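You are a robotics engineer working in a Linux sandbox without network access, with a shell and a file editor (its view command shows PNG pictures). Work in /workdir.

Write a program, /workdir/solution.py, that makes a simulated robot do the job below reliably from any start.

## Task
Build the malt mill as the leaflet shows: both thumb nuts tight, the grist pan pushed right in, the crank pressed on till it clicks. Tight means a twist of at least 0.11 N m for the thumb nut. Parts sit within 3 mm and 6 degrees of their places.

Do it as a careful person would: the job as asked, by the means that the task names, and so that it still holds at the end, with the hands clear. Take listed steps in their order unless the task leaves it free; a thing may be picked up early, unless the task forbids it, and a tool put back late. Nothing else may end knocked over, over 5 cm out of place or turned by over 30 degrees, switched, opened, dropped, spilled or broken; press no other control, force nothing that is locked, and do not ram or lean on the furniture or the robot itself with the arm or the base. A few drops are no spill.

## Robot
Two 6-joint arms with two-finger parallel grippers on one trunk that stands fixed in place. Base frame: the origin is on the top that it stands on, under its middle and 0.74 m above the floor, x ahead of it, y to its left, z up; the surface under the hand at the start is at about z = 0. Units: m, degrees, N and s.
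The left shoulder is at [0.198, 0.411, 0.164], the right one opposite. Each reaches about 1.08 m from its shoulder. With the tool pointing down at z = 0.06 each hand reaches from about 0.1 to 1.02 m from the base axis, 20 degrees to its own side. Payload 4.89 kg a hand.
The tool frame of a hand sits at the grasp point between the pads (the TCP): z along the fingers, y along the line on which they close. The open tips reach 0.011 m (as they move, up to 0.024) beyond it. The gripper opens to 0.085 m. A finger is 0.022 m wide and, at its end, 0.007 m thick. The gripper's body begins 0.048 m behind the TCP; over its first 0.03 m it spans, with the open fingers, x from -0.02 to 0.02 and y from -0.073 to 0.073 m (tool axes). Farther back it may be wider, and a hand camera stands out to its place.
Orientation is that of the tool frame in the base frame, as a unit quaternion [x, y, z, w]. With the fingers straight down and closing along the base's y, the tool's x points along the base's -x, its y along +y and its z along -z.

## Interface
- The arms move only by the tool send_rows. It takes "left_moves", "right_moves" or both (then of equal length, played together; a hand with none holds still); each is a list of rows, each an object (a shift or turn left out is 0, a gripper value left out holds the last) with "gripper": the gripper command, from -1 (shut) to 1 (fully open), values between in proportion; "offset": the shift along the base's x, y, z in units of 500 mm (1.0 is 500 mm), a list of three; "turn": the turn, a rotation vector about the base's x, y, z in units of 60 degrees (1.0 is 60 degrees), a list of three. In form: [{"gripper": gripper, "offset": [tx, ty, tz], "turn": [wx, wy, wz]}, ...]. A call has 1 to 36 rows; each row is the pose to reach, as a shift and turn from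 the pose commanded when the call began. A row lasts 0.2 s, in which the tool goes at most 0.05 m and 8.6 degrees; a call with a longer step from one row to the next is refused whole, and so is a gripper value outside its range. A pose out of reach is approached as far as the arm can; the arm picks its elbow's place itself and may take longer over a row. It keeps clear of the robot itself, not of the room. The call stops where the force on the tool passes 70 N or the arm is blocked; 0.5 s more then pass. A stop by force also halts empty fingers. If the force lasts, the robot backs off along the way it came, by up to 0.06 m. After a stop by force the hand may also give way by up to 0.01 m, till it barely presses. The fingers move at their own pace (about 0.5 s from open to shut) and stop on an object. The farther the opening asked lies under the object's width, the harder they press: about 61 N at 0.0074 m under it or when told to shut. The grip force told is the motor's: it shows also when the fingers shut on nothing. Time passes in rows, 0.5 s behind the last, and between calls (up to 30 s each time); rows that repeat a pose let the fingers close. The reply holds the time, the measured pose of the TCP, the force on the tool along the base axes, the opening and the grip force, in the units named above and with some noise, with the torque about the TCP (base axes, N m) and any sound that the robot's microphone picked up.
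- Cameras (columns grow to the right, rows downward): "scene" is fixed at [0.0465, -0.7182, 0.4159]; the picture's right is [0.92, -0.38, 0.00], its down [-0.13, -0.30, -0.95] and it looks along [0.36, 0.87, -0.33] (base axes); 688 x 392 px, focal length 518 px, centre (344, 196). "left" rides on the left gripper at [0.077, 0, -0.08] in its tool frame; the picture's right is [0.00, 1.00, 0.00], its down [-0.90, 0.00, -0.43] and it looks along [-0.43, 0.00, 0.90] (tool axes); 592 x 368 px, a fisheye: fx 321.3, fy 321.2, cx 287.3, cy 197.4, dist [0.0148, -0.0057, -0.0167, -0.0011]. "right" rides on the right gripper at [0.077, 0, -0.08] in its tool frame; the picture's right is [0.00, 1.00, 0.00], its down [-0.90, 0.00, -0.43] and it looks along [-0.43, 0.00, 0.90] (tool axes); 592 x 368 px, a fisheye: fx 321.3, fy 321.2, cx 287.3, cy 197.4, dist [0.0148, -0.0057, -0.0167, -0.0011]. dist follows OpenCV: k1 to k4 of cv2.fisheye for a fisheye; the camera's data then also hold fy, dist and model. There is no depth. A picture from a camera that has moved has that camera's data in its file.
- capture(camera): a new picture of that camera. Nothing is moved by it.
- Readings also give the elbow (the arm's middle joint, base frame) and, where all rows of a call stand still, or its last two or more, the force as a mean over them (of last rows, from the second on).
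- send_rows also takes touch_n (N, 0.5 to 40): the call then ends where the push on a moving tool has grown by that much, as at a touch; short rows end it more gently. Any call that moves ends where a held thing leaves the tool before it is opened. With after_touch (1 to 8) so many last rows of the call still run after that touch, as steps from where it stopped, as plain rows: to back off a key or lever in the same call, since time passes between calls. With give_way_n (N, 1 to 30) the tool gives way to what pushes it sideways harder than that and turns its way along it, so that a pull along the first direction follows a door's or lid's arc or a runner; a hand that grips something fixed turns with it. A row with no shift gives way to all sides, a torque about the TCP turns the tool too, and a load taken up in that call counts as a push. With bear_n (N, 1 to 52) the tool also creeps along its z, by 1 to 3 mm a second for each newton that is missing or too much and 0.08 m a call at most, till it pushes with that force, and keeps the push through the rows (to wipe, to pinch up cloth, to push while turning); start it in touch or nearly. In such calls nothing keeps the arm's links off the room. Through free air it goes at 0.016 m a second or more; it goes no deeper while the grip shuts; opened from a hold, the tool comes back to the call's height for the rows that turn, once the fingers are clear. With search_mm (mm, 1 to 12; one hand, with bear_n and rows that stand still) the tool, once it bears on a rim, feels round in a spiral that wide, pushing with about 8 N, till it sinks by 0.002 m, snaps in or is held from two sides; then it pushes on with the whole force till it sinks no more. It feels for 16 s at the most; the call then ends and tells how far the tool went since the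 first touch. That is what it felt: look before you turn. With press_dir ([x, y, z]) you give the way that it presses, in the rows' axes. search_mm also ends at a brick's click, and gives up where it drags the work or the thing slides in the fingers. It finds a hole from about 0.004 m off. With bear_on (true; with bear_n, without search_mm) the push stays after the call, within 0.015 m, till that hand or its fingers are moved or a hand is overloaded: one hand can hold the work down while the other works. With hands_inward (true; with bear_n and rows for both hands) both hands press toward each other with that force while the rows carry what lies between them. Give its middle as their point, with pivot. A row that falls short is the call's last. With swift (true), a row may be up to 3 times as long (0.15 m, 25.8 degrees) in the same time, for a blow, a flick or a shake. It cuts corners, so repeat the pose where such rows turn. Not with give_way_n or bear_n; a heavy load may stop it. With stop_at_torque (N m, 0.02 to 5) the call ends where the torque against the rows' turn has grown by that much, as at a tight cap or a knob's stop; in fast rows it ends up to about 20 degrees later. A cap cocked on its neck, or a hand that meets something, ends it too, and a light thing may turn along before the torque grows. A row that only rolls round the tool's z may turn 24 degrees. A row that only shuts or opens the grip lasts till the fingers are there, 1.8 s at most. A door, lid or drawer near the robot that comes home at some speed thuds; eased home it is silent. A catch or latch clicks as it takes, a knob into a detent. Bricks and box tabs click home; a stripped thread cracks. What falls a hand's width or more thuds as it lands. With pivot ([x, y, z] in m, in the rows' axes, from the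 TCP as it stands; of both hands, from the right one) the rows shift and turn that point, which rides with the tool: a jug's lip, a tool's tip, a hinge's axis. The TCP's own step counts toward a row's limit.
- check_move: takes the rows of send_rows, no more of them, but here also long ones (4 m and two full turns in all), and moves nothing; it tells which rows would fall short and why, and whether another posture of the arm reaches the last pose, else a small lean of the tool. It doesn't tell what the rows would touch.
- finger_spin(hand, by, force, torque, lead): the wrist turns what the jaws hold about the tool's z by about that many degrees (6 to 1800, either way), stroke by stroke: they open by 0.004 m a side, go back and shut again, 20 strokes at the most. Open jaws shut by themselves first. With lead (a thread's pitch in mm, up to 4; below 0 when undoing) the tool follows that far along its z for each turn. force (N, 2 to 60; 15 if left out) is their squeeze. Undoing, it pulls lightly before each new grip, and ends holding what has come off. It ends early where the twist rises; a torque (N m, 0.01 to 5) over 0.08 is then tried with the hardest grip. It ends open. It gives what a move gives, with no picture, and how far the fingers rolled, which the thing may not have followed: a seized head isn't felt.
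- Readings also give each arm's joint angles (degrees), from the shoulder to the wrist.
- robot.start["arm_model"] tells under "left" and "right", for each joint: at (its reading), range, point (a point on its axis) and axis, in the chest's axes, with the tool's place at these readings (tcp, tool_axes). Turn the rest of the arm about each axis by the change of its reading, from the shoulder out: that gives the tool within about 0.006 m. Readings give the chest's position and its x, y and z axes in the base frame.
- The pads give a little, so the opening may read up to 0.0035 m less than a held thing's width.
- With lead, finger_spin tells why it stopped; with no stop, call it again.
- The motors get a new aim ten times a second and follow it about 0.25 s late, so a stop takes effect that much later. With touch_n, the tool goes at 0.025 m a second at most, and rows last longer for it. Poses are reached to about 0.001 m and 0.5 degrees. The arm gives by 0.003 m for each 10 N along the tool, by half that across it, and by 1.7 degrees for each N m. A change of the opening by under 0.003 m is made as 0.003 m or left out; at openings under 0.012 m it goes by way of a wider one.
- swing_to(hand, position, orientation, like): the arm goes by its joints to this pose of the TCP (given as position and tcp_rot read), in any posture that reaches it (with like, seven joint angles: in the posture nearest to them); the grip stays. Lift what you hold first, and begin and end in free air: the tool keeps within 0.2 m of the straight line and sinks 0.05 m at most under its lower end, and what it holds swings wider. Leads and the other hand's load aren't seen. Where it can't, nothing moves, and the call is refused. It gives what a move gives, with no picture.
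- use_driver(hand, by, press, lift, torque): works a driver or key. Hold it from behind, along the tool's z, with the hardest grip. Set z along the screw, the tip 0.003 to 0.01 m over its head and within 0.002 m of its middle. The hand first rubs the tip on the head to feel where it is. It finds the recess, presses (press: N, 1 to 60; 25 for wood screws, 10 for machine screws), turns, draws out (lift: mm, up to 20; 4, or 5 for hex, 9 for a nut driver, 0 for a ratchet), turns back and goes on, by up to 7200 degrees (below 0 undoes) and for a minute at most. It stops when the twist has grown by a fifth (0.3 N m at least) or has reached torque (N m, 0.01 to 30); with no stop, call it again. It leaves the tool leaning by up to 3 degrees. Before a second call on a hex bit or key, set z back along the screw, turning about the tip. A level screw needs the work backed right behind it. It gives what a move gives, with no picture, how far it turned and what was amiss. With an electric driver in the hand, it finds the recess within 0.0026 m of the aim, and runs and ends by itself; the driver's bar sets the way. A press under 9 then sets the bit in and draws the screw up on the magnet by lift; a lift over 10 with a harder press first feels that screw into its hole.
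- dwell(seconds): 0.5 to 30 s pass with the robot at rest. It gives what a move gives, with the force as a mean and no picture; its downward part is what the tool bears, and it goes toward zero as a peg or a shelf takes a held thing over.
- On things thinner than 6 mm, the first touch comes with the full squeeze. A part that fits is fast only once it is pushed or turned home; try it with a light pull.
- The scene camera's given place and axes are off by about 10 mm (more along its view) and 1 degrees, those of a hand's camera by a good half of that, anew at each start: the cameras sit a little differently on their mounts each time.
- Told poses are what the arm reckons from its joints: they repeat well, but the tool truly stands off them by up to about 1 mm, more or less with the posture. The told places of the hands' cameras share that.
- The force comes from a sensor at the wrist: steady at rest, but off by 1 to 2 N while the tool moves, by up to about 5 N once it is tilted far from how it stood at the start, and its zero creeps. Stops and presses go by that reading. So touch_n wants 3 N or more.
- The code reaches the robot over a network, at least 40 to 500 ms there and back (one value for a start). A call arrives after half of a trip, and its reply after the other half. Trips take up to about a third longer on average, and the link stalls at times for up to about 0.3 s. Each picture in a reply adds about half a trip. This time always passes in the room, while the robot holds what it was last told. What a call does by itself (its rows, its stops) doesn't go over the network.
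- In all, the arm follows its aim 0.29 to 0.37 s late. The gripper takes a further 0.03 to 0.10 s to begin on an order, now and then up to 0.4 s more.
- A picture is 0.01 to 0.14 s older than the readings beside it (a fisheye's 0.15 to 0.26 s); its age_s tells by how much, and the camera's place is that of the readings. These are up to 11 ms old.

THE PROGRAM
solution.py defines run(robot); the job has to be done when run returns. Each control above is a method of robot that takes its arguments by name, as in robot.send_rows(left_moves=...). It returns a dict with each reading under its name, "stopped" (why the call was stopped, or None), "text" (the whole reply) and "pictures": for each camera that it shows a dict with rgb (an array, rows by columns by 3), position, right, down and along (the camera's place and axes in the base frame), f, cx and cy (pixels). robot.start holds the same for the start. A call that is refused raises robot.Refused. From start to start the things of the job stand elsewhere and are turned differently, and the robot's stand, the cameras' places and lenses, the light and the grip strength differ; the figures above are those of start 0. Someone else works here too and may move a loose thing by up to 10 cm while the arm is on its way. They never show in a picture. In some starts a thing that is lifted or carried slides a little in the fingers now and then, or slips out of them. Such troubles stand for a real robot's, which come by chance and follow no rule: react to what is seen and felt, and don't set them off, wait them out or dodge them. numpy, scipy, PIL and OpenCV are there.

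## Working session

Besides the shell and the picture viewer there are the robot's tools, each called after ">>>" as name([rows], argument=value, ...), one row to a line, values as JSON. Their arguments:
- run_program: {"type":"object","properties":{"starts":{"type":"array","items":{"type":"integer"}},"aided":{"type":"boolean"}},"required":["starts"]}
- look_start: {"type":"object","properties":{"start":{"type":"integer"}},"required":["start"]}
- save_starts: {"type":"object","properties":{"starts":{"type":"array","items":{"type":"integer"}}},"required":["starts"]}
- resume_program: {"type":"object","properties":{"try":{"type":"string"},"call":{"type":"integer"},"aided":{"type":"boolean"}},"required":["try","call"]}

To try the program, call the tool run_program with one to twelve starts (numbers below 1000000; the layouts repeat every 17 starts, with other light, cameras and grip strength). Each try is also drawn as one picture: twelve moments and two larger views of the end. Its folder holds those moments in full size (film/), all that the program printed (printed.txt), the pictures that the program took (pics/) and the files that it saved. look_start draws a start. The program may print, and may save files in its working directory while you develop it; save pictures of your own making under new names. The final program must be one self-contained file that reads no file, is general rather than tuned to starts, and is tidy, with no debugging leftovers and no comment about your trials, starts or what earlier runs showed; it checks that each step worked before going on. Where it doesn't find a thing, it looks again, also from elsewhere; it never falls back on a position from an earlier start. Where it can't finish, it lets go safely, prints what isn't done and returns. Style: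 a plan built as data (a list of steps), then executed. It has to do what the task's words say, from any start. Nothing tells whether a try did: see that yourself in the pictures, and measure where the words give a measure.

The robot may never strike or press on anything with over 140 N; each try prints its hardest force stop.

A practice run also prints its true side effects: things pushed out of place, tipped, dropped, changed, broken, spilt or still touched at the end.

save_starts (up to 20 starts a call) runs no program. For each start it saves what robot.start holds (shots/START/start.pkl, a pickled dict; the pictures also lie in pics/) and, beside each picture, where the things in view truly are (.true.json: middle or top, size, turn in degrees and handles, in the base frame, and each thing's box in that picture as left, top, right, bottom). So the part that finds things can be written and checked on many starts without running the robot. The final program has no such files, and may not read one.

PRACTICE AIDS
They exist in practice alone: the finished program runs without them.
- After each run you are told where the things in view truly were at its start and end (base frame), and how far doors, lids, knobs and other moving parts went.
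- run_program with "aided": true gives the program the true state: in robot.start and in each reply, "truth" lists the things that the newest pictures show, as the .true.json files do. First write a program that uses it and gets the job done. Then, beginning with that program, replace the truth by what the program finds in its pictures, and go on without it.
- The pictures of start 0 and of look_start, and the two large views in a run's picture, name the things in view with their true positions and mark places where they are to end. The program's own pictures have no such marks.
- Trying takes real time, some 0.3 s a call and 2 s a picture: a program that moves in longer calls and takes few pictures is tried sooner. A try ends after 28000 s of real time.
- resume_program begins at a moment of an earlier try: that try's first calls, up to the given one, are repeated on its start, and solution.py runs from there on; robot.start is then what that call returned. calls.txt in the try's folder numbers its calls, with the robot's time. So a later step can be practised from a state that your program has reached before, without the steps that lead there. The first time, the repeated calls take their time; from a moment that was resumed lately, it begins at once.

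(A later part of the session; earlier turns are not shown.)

>>> run_program(starts=[4,22,9,27,32,7], aided=true)

```text
start 4: the program ran to its end; ended at 179 s after 80 calls; force stops 0; side effects: none; picture: runs/006_start4/film.png
truly, at the start (base frame, m): mill frame middle [0.356, 0.003, 0.055], turned -88.0 degrees; bronze bearing middle [0.251, 0.116, 0.007], turned 123.0 degrees; bronze bearing middle [0.246, 0.218, 0.007], turned 114.0 degrees; bronze bearing middle [0.233, -0.079, 0.007], turned -13.0 degrees; drive roller middle [0.414, -0.246, 0.011], turned -1.0 degrees; idle roller middle [0.484, -0.234, 0.011], turned 179.0 degrees; keeper bar middle [0.188, 0.035, 0.001], turned -171.0 degrees; keeper bar middle [0.333, 0.266, 0.001], turned -91.0 degrees; malt hopper middle [0.531, 0.145, 0.042], turned -125.0 degrees; grist pan middle [0.368, 0.436, 0.011], turned -94.0 degrees; thumb nut middle [0.151, -0.103, -0.001], turned 25.0 degrees; thumb nut middle [0.321, -0.15, -0.001], turned -18.0 degrees; mill crank middle [0.276, -0.33, 0.001], turned -16.0 degrees; leaflet middle [0.656, -0.267, 0.132], turned -91.0 degrees; roller cradle middle [0.449, -0.234, -0.004], turned -91.0 degrees
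truly, at the end (base frame, m): mill frame middle [0.356, 0.003, 0.055], turned -88.0 degrees; bronze bearing middle [0.075, 0.288, 0.007], turned 21.0 degrees; bronze bearing middle [0.251, 0.116, 0.007], turned 123.0 degrees; bronze bearing middle [0.246, 0.218, 0.007], turned 114.0 degrees; bronze bearing middle [0.233, -0.079, 0.007], turned -13.0 degrees; drive roller middle [0.414, -0.246, 0.011], turned -1.0 degrees; idle roller middle [0.484, -0.234, 0.011], turned 179.0 degrees; keeper bar middle [0.188, 0.035, 0.001], turned -171.0 degrees; keeper bar middle [0.333, 0.266, 0.001], turned -91.0 degrees; malt hopper middle [0.531, 0.145, 0.042], turned -125.0 degrees; grist pan middle [0.368, 0.436, 0.011], turned -94.0 degrees; thumb nut middle [0.151, -0.103, -0.001], turned 25.0 degrees; thumb nut middle [0.321, -0.15, -0.001], turned -18.0 degrees; mill crank middle [0.276, -0.33, 0.001], turned -16.0 degrees
left touch stopped in row 20 (left hand): the force on the tool changed by as much as was asked; the commanded pose now lies on the row's line, as far along as the tool got 0.0143 [0.  0.4 0.5] table -0.01
right touch stopped in row 19 (right hand): the force on the tool changed by as much as was asked; the commanded pose now lies on the row's line, as far along as the tool got 0.0138 [-0.1 -0.1 -0.1] table -0.01
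real 125.72287011146545

start 22: the program ran to its end; ended at 148 s after 76 calls; force stops 0; side effects: none; picture: runs/006_start22/film.png
truly, at the start (base frame, m): mill frame middle [0.223, 0.113, 0.055], turned 13.0 degrees; bronze bearing middle [0.081, 0.047, 0.008], turned -28.0 degrees; bronze bearing middle [0.202, 0.247, 0.008], turned 165.0 degrees; bronze bearing middle [0.079, 0.216, 0.008], turned 121.0 degrees; bronze bearing middle [0.151, 0.371, 0.008], turned 145.0 degrees; drive roller middle [0.35, -0.088, 0.012], turned 35.0 degrees; idle roller middle [0.399, -0.039, 0.012], turned -145.0 degrees; keeper bar middle [0.485, 0.189, 0.002], turned -114.0 degrees; keeper bar middle [0.197, 0.38, 0.002], turned -5.0 degrees; malt hopper middle [0.422, 0.329, 0.042], turned -81.0 degrees; grist pan middle [0.257, 0.54, 0.012], turned -98.0 degrees; thumb nut middle [0.209, -0.145, 0.0], turned -84.0 degrees; thumb nut middle [0.164, -0.141, 0.0], turned 56.0 degrees; mill crank middle [0.247, -0.27, 0.002], turned -28.0 degrees; leaflet middle [0.607, -0.157, 0.135], turned -83.0 degrees; roller cradle middle [0.371, -0.059, -0.003], turned -55.0 degrees
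truly, at the end (base frame, m): mill frame middle [0.223, 0.113, 0.055], turned 13.0 degrees; bronze bearing middle [0.081, 0.047, 0.008], turned -28.0 degrees; bronze bearing middle [0.202, 0.247, 0.008], turned 165.0 degrees; bronze bearing middle [0.079, 0.216, 0.008], turned 121.0 degrees; drive roller middle [0.35, -0.088, 0.012], turned 35.0 degrees; idle roller middle [0.399, -0.039, 0.012], turned -145.0 degrees; keeper bar middle [0.485, 0.189, 0.002], turned -114.0 degrees; malt hopper middle [0.422, 0.329, 0.042], turned -81.0 degrees; grist pan middle [0.257, 0.54, 0.012], turned -98.0 degrees; thumb nut middle [0.209, -0.145, 0.0], turned -84.0 degrees; thumb nut middle [0.164, -0.141, 0.0], turned 56.0 degrees; mill crank middle [0.247, -0.27, 0.002], turned -28.0 degrees
left touch stopped in row 21 (left hand): the force on the tool changed by as much as was asked; the commanded pose now lies on the row's line, as far along as the tool got 0.0157 [-0.5 -0.5  0.6] table -0.008
right survey no free way for the right arm 0.156]
right_contact_force: [-0.4, 0.0, -1.1]
right_ft_torque: [0.02, -0.03, -0.01]
right_finger_gap: 0.0851
right_gripper_force: 0.0
right_joint angles: [57.8, 13.6, 0.0, 80.7, 84.5, 74.9, 56.7]
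right_elbow: [0.1072, -0.331, 0.577]
right joints allow a turn about the tool's z of: [110.0, -230.0]
chest position: [-0.0, 0.0001, 0.1641]
chest axes: [[1.0, 0.0, 0.0], [0.0, 1.0, 0.0], [0.0, 0.0, 1.0]]
right touch stopped in row 20 (right hand): the force on the tool changed by as much as was asked; the commanded pose now lies on the row's line, as far along as the tool got 0.0154 [-0.8  0.3  0.7] table -0.008
real 112.28285384178162

start 9: the program ran to its end; ended at 161 s after 76 calls; force stops 0; side effects: none; picture: runs/006_start9/film.png
truly, at the start (base frame, m): mill frame middle [0.263, -0.158, 0.063], turned -86.0 degrees; bronze bearing middle [0.07, 0.049, 0.015], turned -74.0 degrees; bronze bearing middle [0.3, -0.014, 0.015], turned -126.0 degrees; bronze bearing middle [0.244, 0.068, 0.015], turned -121.0 degrees; bronze bearing middle [0.188, 0.018, 0.015], turned -125.0 degrees; drive roller middle [0.285, -0.397, 0.019], turned 11.0 degrees; idle roller middle [0.349, -0.37, 0.019], turned -169.0 degrees; keeper bar middle [0.362, 0.284, 0.009], turned 21.0 degrees; keeper bar middle [0.169, 0.196, 0.009], turned -132.0 degrees; malt hopper middle [0.41, -0.013, 0.05], turned -175.0 degrees; grist pan middle [0.366, 0.152, 0.019], turned -139.0 degrees; thumb nut middle [0.163, -0.346, 0.007], turned -22.0 degrees; thumb nut middle [0.151, -0.301, 0.007], turned 172.0 degrees; mill crank middle [0.165, -0.503, 0.009], turned -25.0 degrees; leaflet middle [0.528, -0.414, 0.138], turned -84.0 degrees; roller cradle middle [0.316, -0.377, 0.004], turned -79.0 degrees
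truly, at the end (base frame, m): mill frame middle [0.263, -0.158, 0.063], turned -86.0 degrees; bronze bearing middle [0.07, 0.049, 0.015], turned -74.0 degrees; bronze bearing middle [0.3, -0.014, 0.015], turned -126.0 degrees; bronze bearing middle [0.244, 0.068, 0.015], turned -121.0 degrees; bronze bearing middle [0.188, 0.018, 0.015], turned -125.0 degrees; drive roller middle [0.285, -0.397, 0.019], turned 11.0 degrees; idle roller middle [0.349, -0.37, 0.019], turned -169.0 degrees; keeper bar middle [0.362, 0.284, 0.009], turned 21.0 degrees; keeper bar middle [0.169, 0.196, 0.009], turned -132.0 degrees; malt hopper middle [0.41, -0.013, 0.05], turned -175.0 degrees; grist pan middle [0.366, 0.152, 0.019], turned -139.0 degrees; thumb nut middle [0.163, -0.346, 0.007], turned -22.0 degrees; thumb nut middle [0.151, -0.301, 0.007], turned 172.0 degrees; mill crank middle [0.165, -0.503, 0.009], turned -25.0 degrees; leaflet middle [0.528, -0.414, 0.138], turned -84.0 degrees
left touch stopped in row 20 (left hand): the force on the tool changed by as much as was asked; the commanded pose now lies on the row's line, as far along as the tool got 0.0228 [0.3 0.1 0.2] table -0.001
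right touch stopped in row 21 (right hand): the force on the tool changed by as much as was asked; the commanded pose now lies on the row's line, as far along as the tool got 0.0225 [ 0.7 -0.3  1. ] table -0.001
real 116.27486896514893

start 27: the program ran to its end; ended at 157 s after 76 calls; force stops 0; side effects: none; picture: runs/006_start27/film.png
truly, at the start (base frame, m): mill frame middle [0.205, 0.108, 0.06], turned -25.0 degrees; bronze bearing middle [0.041, 0.107, 0.012], turned 92.0 degrees; bronze bearing middle [0.216, -0.05, 0.012], turned 99.0 degrees; bronze bearing middle [0.192, 0.289, 0.012], turned -146.0 degrees; drive roller middle [0.341, -0.097, 0.015], turned -17.0 degrees; idle roller middle [0.41, -0.106, 0.015], turned 163.0 degrees; keeper bar middle [0.485, 0.317, 0.005], turned -176.0 degrees; malt hopper middle [0.395, 0.167, 0.047], turned -80.0 degrees; grist pan middle [0.356, 0.423, 0.016], turned -126.0 degrees; thumb nut middle [0.149, -0.079, 0.003], turned 13.0 degrees; thumb nut middle [0.254, -0.094, 0.003], turned 36.0 degrees; mill crank middle [0.25, -0.27, 0.006], turned 39.0 degrees; leaflet middle [0.594, -0.187, 0.136], turned -87.0 degrees; roller cradle middle [0.377, -0.095, 0.0], turned -107.0 degrees
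truly, at the end (base frame, m): mill frame middle [0.205, 0.108, 0.06], turned -25.0 degrees; bronze bearing middle [0.041, 0.107, 0.012], turned 92.0 degrees; bronze bearing middle [0.216, -0.05, 0.012], turned 99.0 degrees; bronze bearing middle [0.192, 0.289, 0.012], turned -146.0 degrees; bronze bearing middle [0.077, 0.295, 0.012], turned -12.0 degrees; drive roller middle [0.341, -0.097, 0.015], turned -17.0 degrees; idle roller middle [0.41, -0.106, 0.015], turned 163.0 degrees; keeper bar middle [0.485, 0.317, 0.005], turned -176.0 degrees; malt hopper middle [0.395, 0.167, 0.047], turned -80.0 degrees; grist pan middle [0.356, 0.423, 0.016], turned -126.0 degrees; thumb nut middle [0.149, -0.079, 0.003], turned 13.0 degrees; thumb nut middle [0.254, -0.094, 0.003], turned 36.0 degrees; mill crank middle [0.25, -0.27, 0.006], turned 39.0 degrees
left touch stopped in row 19 (left hand): the force on the tool changed by as much as was asked; the commanded pose now lies on the row's line, as far along as the tool got 0.0184 [ 0.2 -0.4  0.4] table -0.005
right touch stopped in row 20 (right hand): the force on the tool changed by as much as was asked; the commanded pose now lies on the row's line, as far along as the tool got 0.0183 [-0.1 -0.2 -0.3] table -0.005
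real 113.05319237709045

start 32: the program ran to its end; ended at 164 s after 80 calls; force stops 0; side effects: none; picture: runs/006_start32/film.png
truly, at the start (base frame, m): mill frame middle [0.35, 0.031, 0.058], turned -86.0 degrees; bronze bearing middle [0.327, -0.118, 0.01], turned -132.0 degrees; bronze bearing middle [0.522, 0.285, 0.01], turned -177.0 degrees; bronze bearing middle [0.499, 0.057, 0.01], turned -64.0 degrees; bronze bearing middle [0.224, 0.368, 0.01], turned 38.0 degrees; drive roller middle [0.436, -0.169, 0.014], turned 10.0 degrees; idle roller middle [0.501, -0.144, 0.014], turned -170.0 degrees; keeper bar middle [0.196, 0.042, 0.004], turned -69.0 degrees; keeper bar middle [0.252, 0.464, 0.004], turned 133.0 degrees; malt hopper middle [0.312, 0.203, 0.045], turned 24.0 degrees; grist pan middle [0.413, 0.446, 0.014], turned 157.0 degrees; thumb nut middle [0.225, -0.076, 0.002], turned -93.0 degrees; thumb nut middle [0.225, -0.153, 0.002], turned 15.0 degrees; mill crank middle [0.198, -0.309, 0.004], turned 23.0 degrees; leaflet middle [0.658, -0.272, 0.125], turned -83.0 degrees; roller cradle middle [0.467, -0.15, -0.001], turned -80.0 degrees
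truly, at the end (base frame, m): mill frame middle [0.35, 0.031, 0.058], turned -86.0 degrees; bronze bearing middle [0.327, -0.118, 0.01], turned -132.0 degrees; bronze bearing middle [0.522, 0.285, 0.01], turned -177.0 degrees; bronze bearing middle [0.499, 0.057, 0.01], turned -64.0 degrees; drive roller middle [0.436, -0.169, 0.014], turned 10.0 degrees; idle roller middle [0.501, -0.144, 0.014], turned -170.0 degrees; keeper bar middle [0.196, 0.042, 0.004], turned -69.0 degrees; malt hopper middle [0.312, 0.203, 0.045], turned 24.0 degrees; grist pan middle [0.413, 0.446, 0.014], turned 157.0 degrees; thumb nut middle [0.225, -0.076, 0.002], turned -93.0 degrees; thumb nut middle [0.225, -0.153, 0.002], turned 15.0 degrees; mill crank middle [0.198, -0.309, 0.004], turned 23.0 degrees
left touch stopped in row 20 (left hand): the force on the tool changed by as much as was asked; the commanded pose now lies on the row's line, as far along as the tool got 0.0177 [-0.3  0.7  0.7] table -0.007
right touch stopped in row 19 (right hand): the force on the tool changed by as much as was asked; the commanded pose now lies on the row's line, as far along as the tool got 0.0173 [ 0.  -0.6  1.1] table -0.007
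real 117.65660357475281

start 7: the program ran to its end; ended at 154 s after 67 calls; force stops 0; side effects: none; picture: runs/006_start7/film.png
truly, at the start (base frame, m): mill frame middle [0.093, -0.141, 0.055], turned 91.0 degrees; bronze bearing middle [0.237, -0.196, 0.009], turned 132.0 degrees; bronze bearing middle [0.38, -0.068, 0.009], turned -132.0 degrees; bronze bearing middle [0.173, 0.019, 0.009], turned 57.0 degrees; bronze bearing middle [0.227, -0.135, 0.009], turned 43.0 degrees; drive roller middle [0.318, -0.324, 0.012], turned 23.0 degrees; idle roller middle [0.374, -0.286, 0.012], turned -157.0 degrees; keeper bar middle [0.271, 0.247, 0.003], turned 130.0 degrees; keeper bar middle [0.33, -0.128, 0.003], turned -158.0 degrees; malt hopper middle [0.37, 0.045, 0.042], turned -74.0 degrees; grist pan middle [0.498, 0.224, 0.013], turned -43.0 degrees; thumb nut middle [0.153, -0.291, 0.001], turned -18.0 degrees; thumb nut middle [0.042, -0.288, 0.001], turned 32.0 degrees; mill crank middle [0.254, -0.529, 0.003], turned 21.0 degrees; leaflet middle [0.558, -0.365, 0.132], turned -84.0 degrees; roller cradle middle [0.343, -0.299, -0.002], turned -67.0 degrees
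truly, at the end (base frame, m): mill frame middle [0.093, -0.141, 0.055], turned 91.0 degrees; bronze bearing middle [0.237, -0.196, 0.009], turned 132.0 degrees; bronze bearing middle [0.38, -0.068, 0.009], turned -132.0 degrees; bronze bearing middle [0.173, 0.019, 0.009], turned 57.0 degrees; bronze bearing middle [0.227, -0.135, 0.009], turned 43.0 degrees; drive roller middle [0.318, -0.324, 0.012], turned 23.0 degrees; idle roller middle [0.374, -0.286, 0.012], turned -157.0 degrees; keeper bar middle [0.271, 0.247, 0.003], turned 130.0 degrees; keeper bar middle [0.33, -0.128, 0.003], turned -158.0 degrees; malt hopper middle [0.37, 0.045, 0.042], turned -74.0 degrees; grist pan middle [0.498, 0.224, 0.013], turned -43.0 degrees; thumb nut middle [0.153, -0.291, 0.001], turned -18.0 degrees; thumb nut middle [0.042, -0.288, 0.001], turned 32.0 degrees; mill crank middle [0.254, -0.529, 0.003], turned 21.0 degrees; leaflet middle [0.558, -0.365, 0.132], turned -84.0 degrees
left frame the left arm didn't get through: it fell short 002, 0.001]
right_contact_force: [-0.6, 0.2, -0.9]
right_ft_torque: [-0.03, -0.09, 0.0]
right_finger_gap: 0.0851
right_gripper_force: 0.1
right_joint angles: [-54.9, -15.1, 0.0, 100.2, 85.3, 90.2, 0.0]
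right_elbow: [0.002, -0.325, 0.5739]
left joints allow a turn about the tool's z of: [0.0, -320.0]
chest position: [0.0, -0.0, 0.1638]
chest axes: [[1.0, 0.0, 0.0], [0.0, 1.0, 0.0], [0.0, 0.0, 1.0]]
left touch stopped in row 21 (left hand): the force on the tool changed by as much as was asked; the commanded pose now lies on the row's line, as far along as the tool got 0.0169 [-0.1  0.   0.5] table -0.007
right touch stopped in row 19 (right hand): the force on the tool changed by as much as was asked; the commanded pose now lies on the row's line, as far along as the tool got 0.0166 [ 0.2 -0.1  0.6] table -0.007
real 111.70743536949158
```

```bash
cd /workdir && ls -la . src runs && wc -l src/*.py
```

```text
.:
total 156
drwxr-xr-x  9 agent agent  4096 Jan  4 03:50 .
drwxr-xr-x 22 root  root   4096 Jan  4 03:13 ..
drwxr-xr-x  2 agent agent  4096 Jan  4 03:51 __pycache__
-rwxr-xr-x  1 agent agent   131 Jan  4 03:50 build.sh
-rw-r--r--  1 agent agent  1259 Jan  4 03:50 dev_log.py
-rw-r--r--  1 agent agent   896 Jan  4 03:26 ex1.py
-rw-r--r--  1 agent agent  1706 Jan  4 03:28 ex2.py
-rw-r--r--  1 agent agent  1344 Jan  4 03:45 ex3.py
-rw-r--r--  1 agent agent  1940 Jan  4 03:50 ex4.py
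-rw-r--r--  1 agent agent  1088 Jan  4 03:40 f1.pkl
-rw-r--r--  1 agent agent  1374 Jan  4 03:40 f1.py
-rw-r--r--  1 agent agent  2876 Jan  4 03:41 f2.pkl
-rw-r--r--  1 agent agent  2525 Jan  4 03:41 f2.py
-rw-r--r--  1 agent agent  3453 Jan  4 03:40 fitshape.py
-rw-r--r--  1 agent agent  1801 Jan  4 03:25 layouts.py
-rw-r--r--  1 agent agent  2255 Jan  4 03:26 lib0.py
-rw-r--r--  1 agent agent  1834 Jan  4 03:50 mock.py
drwxr-xr-x  2 agent agent  4096 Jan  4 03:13 pics
drwxr-xr-x 11 agent agent  4096 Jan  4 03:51 runs
-rw-r--r--  1 agent agent  1939 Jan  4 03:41 shapes_par.py
drwxr-xr-x 39 agent agent  4096 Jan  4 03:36 shots
-rw-r--r--  1 agent agent 37613 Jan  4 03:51 solution.py
drwxr-xr-x  2 agent agent  4096 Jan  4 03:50 src
drwxr-xr-x  3 agent agent  4096 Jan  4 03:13 start0
-rw-r--r--  1 agent agent   593 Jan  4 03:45 t1.py
-rw-r--r--  1 agent agent  1395 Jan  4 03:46 t2.py
-rw-r--r--  1 agent agent  1810 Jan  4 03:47 t3.py
-rw-r--r--  1 agent agent  1663 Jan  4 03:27 tools.py
drwxr-xr-x  2 agent agent  4096 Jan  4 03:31 v

runs:
total 44
drwxr-xr-x 11 agent agent 4096 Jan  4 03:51 .
drwxr-xr-x  9 agent agent 4096 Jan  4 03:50 ..
drwxr-xr-x  4 agent agent 4096 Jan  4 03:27 002_start4
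drwxr-xr-x  4 agent agent 4096 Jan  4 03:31 003_start4
drwxr-xr-x  4 agent agent 4096 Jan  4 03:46 005_start4
drwxr-xr-x  4 agent agent 4096 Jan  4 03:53 006_start22
drwxr-xr-x  4 agent agent 4096 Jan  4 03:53 006_start27
drwxr-xr-x  4 agent agent 4096 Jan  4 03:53 006_start32
drwxr-xr-x  4 agent agent 4096 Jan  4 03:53 006_start4
drwxr-xr-x  4 agent agent 4096 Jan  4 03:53 006_start7
drwxr-xr-x  4 agent agent 4096 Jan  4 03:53 006_start9

src:
total 52
drwxr-xr-x 2 agent agent 4096 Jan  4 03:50 .
drwxr-xr-x 9 agent agent 4096 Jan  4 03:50 ..
-rw-r--r-- 1 agent agent 2507 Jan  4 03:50 a_head.py
-rw-r--r-- 1 agent agent 6432 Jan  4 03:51 b_shape.py
-rw-r--r-- 1 agent agent 3577 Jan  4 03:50 c_parts.py
-rw-r--r-- 1 agent agent 6256 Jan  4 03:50 d_vision.py
-rw-r--r-- 1 agent agent 5831 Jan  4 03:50 e_arm.py
-rw-r--r-- 1 agent agent 9811 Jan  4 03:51 g_rig.py
   90 src/a_head.py
  138 src/b_shape.py
   71 src/c_parts.py
  132 src/d_vision.py
  110 src/e_arm.py
  198 src/g_rig.py
  739 total
```

```bash
cd /workdir && cat src/a_head.py src/b_shape.py src/c_parts.py
```

```text
"""Builds the malt mill as its leaflet shows.

The parts are found by fitting edge models to the pictures of the hand cameras, which calibrate
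themselves on the mill frame. Every part is looked at before it is taken, measured in the fingers,
put in by feel and looked at again in its place. Lengths are in metres, those of the part models
in millimetres, angles in degrees; a pose is a 4 x 4 matrix in the base frame.
"""
import itertools
from dataclasses import dataclass, field, replace

import cv2
import numpy as np
from scipy.spatial import ConvexHull
from scipy.spatial.distance import cdist
from scipy.spatial.transform import Rotation

MM = 1e-3
HANDS = ("left", "right")
X, Y, Z = np.eye(3)


class Setback(Exception):
    """Something didn't go as planned; the step looks again and tries anew."""


# ---------------------------------------------------------------- poses

def unit(v):
    v = np.asarray(v, float)
    return v / (np.linalg.norm(v, axis=-1, keepdims=True) + 1e-12)


def shift(*xyz):
    pose = np.eye(4)
    pose[:3, 3] = xyz[0] if len(xyz) == 1 else xyz
    return pose


def turn(axis, degrees):
    pose = np.eye(4)
    pose[:3, :3] = Rotation.from_rotvec(np.radians(degrees) * np.asarray(axis, float)).as_matrix()
    return pose


def inv(pose):
    back = np.eye(4)
    back[:3, :3] = pose[:3, :3].T
    back[:3, 3] = -pose[:3, 3] @ pose[:3, :3]
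    return back


def apply(pose, points):
    return np.asarray(points, float) @ pose[:3, :3].T + pose[:3, 3]


def nudge(pose, twist):
    """The pose shifted by twist[:3] and turned about its own origin by twist[3:6] (radians)."""
    moved = pose.copy()
    moved[:3, :3] = Rotation.from_rotvec(twist[3:6]).as_matrix() @ pose[:3, :3]
    moved[:3, 3] += twist[:3]
    return moved


def between(a, b):
    """The twist that nudges pose a into pose b."""
    return np.r_[b[:3, 3] - a[:3, 3], Rotation.from_matrix(b[:3, :3] @ a[:3, :3].T).as_rotvec()]


def apart(a, b):
    twist = between(a, b)
    return np.linalg.norm(twist[:3]), np.degrees(np.linalg.norm(twist[3:]))


def straight(a, b, step=0.008, degrees=4.0):
    """Poses on the straight way from a to b, without a."""
    distance, angle = apart(a, b)
    count = int(max(distance / step, angle / degrees)) + 1
    twist = between(a, b)
    return np.array([nudge(a, twist * (k + 1) / count) for k in range(count)])


def heading(v):
    return np.degrees(np.arctan2(v[1], v[0]))


def wrap(degrees):
    return (degrees + 180) % 360 - 180


DOWN = turn(Y, 180)


# ---------------------------------------------------------------- edge models

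def box(x, y, z):
    return np.array(list(itertools.product(x, y, z)), float)


def prism(axis, outline, ends):
    """An outline in the two other coordinates, drawn out along an axis (0, 1 or 2)."""
    return np.vstack([np.insert(np.asarray(outline, float), axis, end, 1) for end in ends])


def circle(axis, at, radius, centre=(0, 0), sides=24):
    angle = (np.arange(sides) + 0.5) * 2 * np.pi / sides
    return prism(axis, np.c_[np.cos(angle), np.sin(angle)] * radius + centre, [at])


def lathe(axis, profile, centre=(0, 0), sides=24):
    """A round convex piece from (place along the axis, radius) pairs."""
    return np.vstack([circle(axis, at, radius, centre, sides) for at, radius in profile])


def mirrored(pieces, *axes):
    for axis in axes:
        pieces = pieces + [piece * np.where(np.arange(3) == axis, -1, 1) for piece in pieces]
    return pieces


class Shape:
    """A union of convex pieces with points along the edges that a camera can see on it.

    Marks are closed outlines drawn on a face, each with that face's normal."""

    def __init__(self, pieces, marks=(), step=2.0):
        self.corners = np.vstack(list(pieces) + [outline for outline, _ in marks]) * MM
        planes, edges, first = [], [], 0
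        for piece in pieces:
            hull = ConvexHull(piece * MM)
            normals = hull.equations[:, :3]
            planes.append(hull.equations[np.unique(hull.equations.round(6), axis=0, return_index=True)[1]])
            for face, others in enumerate(hull.neighbors):
                for k, other in enumerate(others):
                    bend = normals[face] @ normals[other]
                    if other > face and bend < 0.9999:
                        a, b = np.delete(hull.simplices[face], k) + first
                        edges.append((a, b, normals[face], normals[other], bend > 0.85, False))
            first += len(piece)
        for outline, normal in marks:
            edges += [(first + k, first + (k + 1) % len(outline), normal, normal, False, True)
                      for k in range(len(outline))]
            first += len(outline)
        self.planes = np.vstack(planes)
        self.starts = np.cumsum([0] + [len(p) for p in planes[:-1]])
        self.bounds = np.array([(piece.min(0), piece.max(0)) for piece in pieces]) * MM
        self.middle = (self.corners.min(0) + self.corners.max(0)) / 2
        self.radius = np.linalg.norm(self.corners - self.middle, axis=1).max()

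        a, b, normal_a, normal_b, smooth, drawn = (np.array(column) for column in zip(*edges))
        length = np.linalg.norm(self.corners[b] - self.corners[a], axis=1) / MM
        count = np.maximum(1, (length / step).round().astype(int))
        edge = np.repeat(np.arange(len(a)), count)
        share = np.concatenate([(np.arange(n) + 0.5) / n for n in count])[:, None]
        points = self.corners[a[edge]] * (1 - share) + self.corners[b[edge]] * share
        along = unit(self.corners[b] - self.corners[a])[edge]
        angle = (np.arange(24) + 0.5) * np.pi / 12
        ring = (normal_a[edge][:, None] * np.cos(angle)[:, None]
                + np.cross(along, normal_a[edge])[:, None] * np.sin(angle)[:, None])
        filled = (self.distance((points[:, None] + 0.1 * MM * ring).reshape(-1, 3)) < 0).reshape(-1, 24).sum(1)
        real = drawn[edge] | np.where(smooth[edge], filled <= 12, (abs(filled - 12) > 1) & (filled < 23))
        edge = edge[real]
        self.points, self.along = points[real], along[real]
        self.ends, self.share = (a[edge], b[edge]), share[real]
        self.normals, self.smooth = (normal_a[edge], normal_b[edge]), smooth[edge]
        self.weight = np.minimum(1, (length / count / step)[edge])

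    def distance(self, points):
        """A close lower bound of how far the points lie off the shape; below zero within it."""
        by_faces = np.maximum.reduceat(points @ self.planes[:, :3].T + self.planes[:, 3], self.starts, 1)
        beyond = np.maximum(self.bounds[:, 0] - points[:, None], points[:, None] - self.bounds[:, 1])
        by_bounds = np.linalg.norm(np.maximum(beyond, 0), axis=2)
        return np.where(by_bounds > 0, np.maximum(by_faces, by_bounds), by_faces).min(1)

    def hides(self, points, eye, margin):
        """Which of the points the shape, grown by the margin, hides from the eye."""
        near = points @ self.planes[:, :3].T + self.planes[:, 3] - margin
        far = eye @ self.planes[:, :3].T + self.planes[:, 3] - margin
        cut = near / (near - far + 1e-15)
        enter = np.maximum.reduceat(np.where(near >= far, cut, 0), self.starts, 1)
        leave = np.minimum.reduceat(np.where(near < far, cut, 1), self.starts, 1)
        return (np.maximum(enter, 0) < np.minimum(leave, 1)).any(1)

    def seen_from(self, eye):
        a, b = (np.einsum("ij,ij->i", eye - self.points, normal) > 0 for normal in self.normals)
        index = np.flatnonzero(np.where(self.smooth, a != b, a | b))
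        return index[~self.hides(self.points[index], eye, -0.03 * MM)]


@dataclass(eq=False)
class Body:
    """A shape at a pose and a scale."""
    shape: Shape
    pose: np.ndarray
    scale: float = 1.0
    kind: str = ""

    def at(self, pose):
        return replace(self, pose=pose)

    def local(self, points):
        return apply(inv(self.pose), points) / self.scale

    def world(self, points):
        return apply(self.pose, np.asarray(points, float) * self.scale)

    @property
    def middle(self):
        return self.world(self.shape.middle)

    @property
    def radius(self):
        return self.shape.radius * self.scale

    def clearance(self, centres, radii):
        """How far each of the spheres stays off the body; 0.05 stands for anything more."""
        gaps = np.full(radii.shape, 0.05)
        near = np.linalg.norm(centres - self.middle, axis=-1) - radii < self.radius + 0.05
        if near.any():
            gaps[near] = np.minimum(0.05, self.shape.distance(self.local(centres[near])) * self.scale - radii[near])
        return gaps

    def hides(self, points, eye, margin):
        sight = unit(points - eye)
        off = np.linalg.norm(np.cross(self.middle - eye, sight), axis=1)
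        hidden = off < self.radius + margin
        if hidden.any():
            hidden[hidden] = self.shape.hides(self.local(points[hidden]), self.local(eye), margin)
        return hidden


# ---------------------------------------------------------------- the mill's parts

def frame_shape():
    cheek = [box((46.9, 68), (-48.5, 48.5), (16.4, 78)), box((46.9, 49.4), (-48.5, 48.5), (78, 85.2)),
             box((65.6, 68), (-48.5, 48.5), (78, 85.2)), box((49.4, 65.6), (-5.1, 5.1), (78, 88.2)),
             *mirrored([box((49.4, 65.6), (25.15, 48.5), (78, 88.2))], 1),
             lathe(2, [(88.2, 2.8), (126, 2.8), (127.4, 2)], (57.5, 0), 16)]
    rail = [box((-46.9, 46.9), (30.3, 42.9), (69.6, 81)), box((-46.9, 46.9), (37.2, 42.9), (81, 87.5))]
    base = [box((-77.5, 77.5), (-72.6, 72.6), (0, 16.4)), box((-46.3, 46.3), (54.8, 64), (16.4, 36))]
    return Shape(base + mirrored(cheek, 0) + mirrored(rail, 1), step=3.5)


def bearing_shape():
    prong = prism(0, [(5.4, 12.2), (9.7, 12.2), (9.7, 33.5), (7.6, 33.5), (5.4, 29.4)], (-7.7, 7.7))
    return Shape([box((-7.7, 7.7), (-9.7, 9.7), (0, 12.2))] + mirrored([prong], 1), step=1.5)


def roller_shape(shaft_end):
    return Shape([lathe(0, [(-43.9, 14.6), (43.9, 14.6)]), lathe(0, [(-48.2, 6.3), (48.2, 6.3)], sides=16),
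                  lathe(0, [(-67, 4.1), (shaft_end, 4.1)], sides=16)], step=2.5)


def bar_shape():
    return Shape([box((-7.8, 7.8), (-27.1, 27.1), (10.9, 20.4))] + mirrored([box((-7.8, 7.8), (10.7, 20), (0, 10.9))], 1),
                 [(circle(2, 20.4, 3.66, sides=12), Z), (circle(2, 10.9, 3.66, sides=12), -Z)], step=2.0)


def nut_shape():
    return Shape([lathe(2, [(0, 10.4), (16, 10.4)])],
                 [(circle(2, 16, 2.8, sides=12), Z), (circle(2, 0, 2.8, sides=12), -Z)], step=2.0)


def crank_shape():
    return Shape([lathe(0, [(0, 10.7), (20.4, 10.7)]), box((14.7, 19.9), (-6.35, 6.35), (-74.1, 0)),
                  lathe(0, [(19.9, 7.3), (24, 10.3), (68.9, 10.3), (73.1, 7.6)], (0, -66.5))], step=2.5)


def hopper_shape():
    side = prism(0, [(-35.7, 29), (35.7, 29), (64.3, 102), (-64.3, 102)], (42, 44.8))
    slope = prism(0, [(8, 31.6), (11.7, 31.6), (64.3, 102), (60.6, 102)], (-42, 42))
    return Shape(mirrored([side], 0) + mirrored([slope, box((-42, 42), (33, 35.7), (0, 32.6))], 1), step=4.0)


def pan_shape():
    corner = prism(2, [(43.3, 48), (41.1, 48), (38, 50.9), (38, 53.3), (41.8, 51.8)], (0, 41.4))
    return Shape([box((-41.1, 41.1), (-48, 48), (0, 3)), box((-6.9, 6.9), (-75, -53.3), (14.9, 33.4))]
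                 + mirrored([box((41.1, 43.3), (-48, 48), (0, 41.4))], 0)
                 + mirrored([box((-38, 38), (50.9, 53.3), (0, 41.4))], 1) + mirrored([corner], 0, 1), step=4.0)


def leaflet_shape():
    """The leaning board with the lines between its panels, and the stand behind it."""
    def on_board(x, up):
        return x, up * 0.5, up * 0.866

    board = prism(0, [(0, 0), (164, 284), (166, 283), (2, 0)], (-224.5, 224.5))
    panels = [(np.array([on_board(x, up), on_board(x + 108, up), on_board(x + 108, up + 92), on_board(x, up + 92)]),
               np.array([0, -0.866, 0.5])) for x in (-216, -108, 0, 108) for up in (98, 190)]
    return Shape([board], panels, step=10.0)


def mast_shape():
    return Shape([lathe(2, [(-15, 54), (85, 54)], sides=12), box((-105, 74), (-31, 31), (85, 108)),
                  np.vstack([circle(2, 100, 28, (-5, 0), 8), circle(2, 1200, 34, (-215, 0), 8)])], step=50)


SHAPES = {"frame": frame_shape(), "bearing": bearing_shape(), "idle roller": roller_shape(67),
          "drive roller": roller_shape(93), "keeper bar": bar_shape(), "thumb nut": nut_shape(),
          "crank": crank_shape(), "hopper": hopper_shape(), "pan": pan_shape(), "leaflet": leaflet_shape()}
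```

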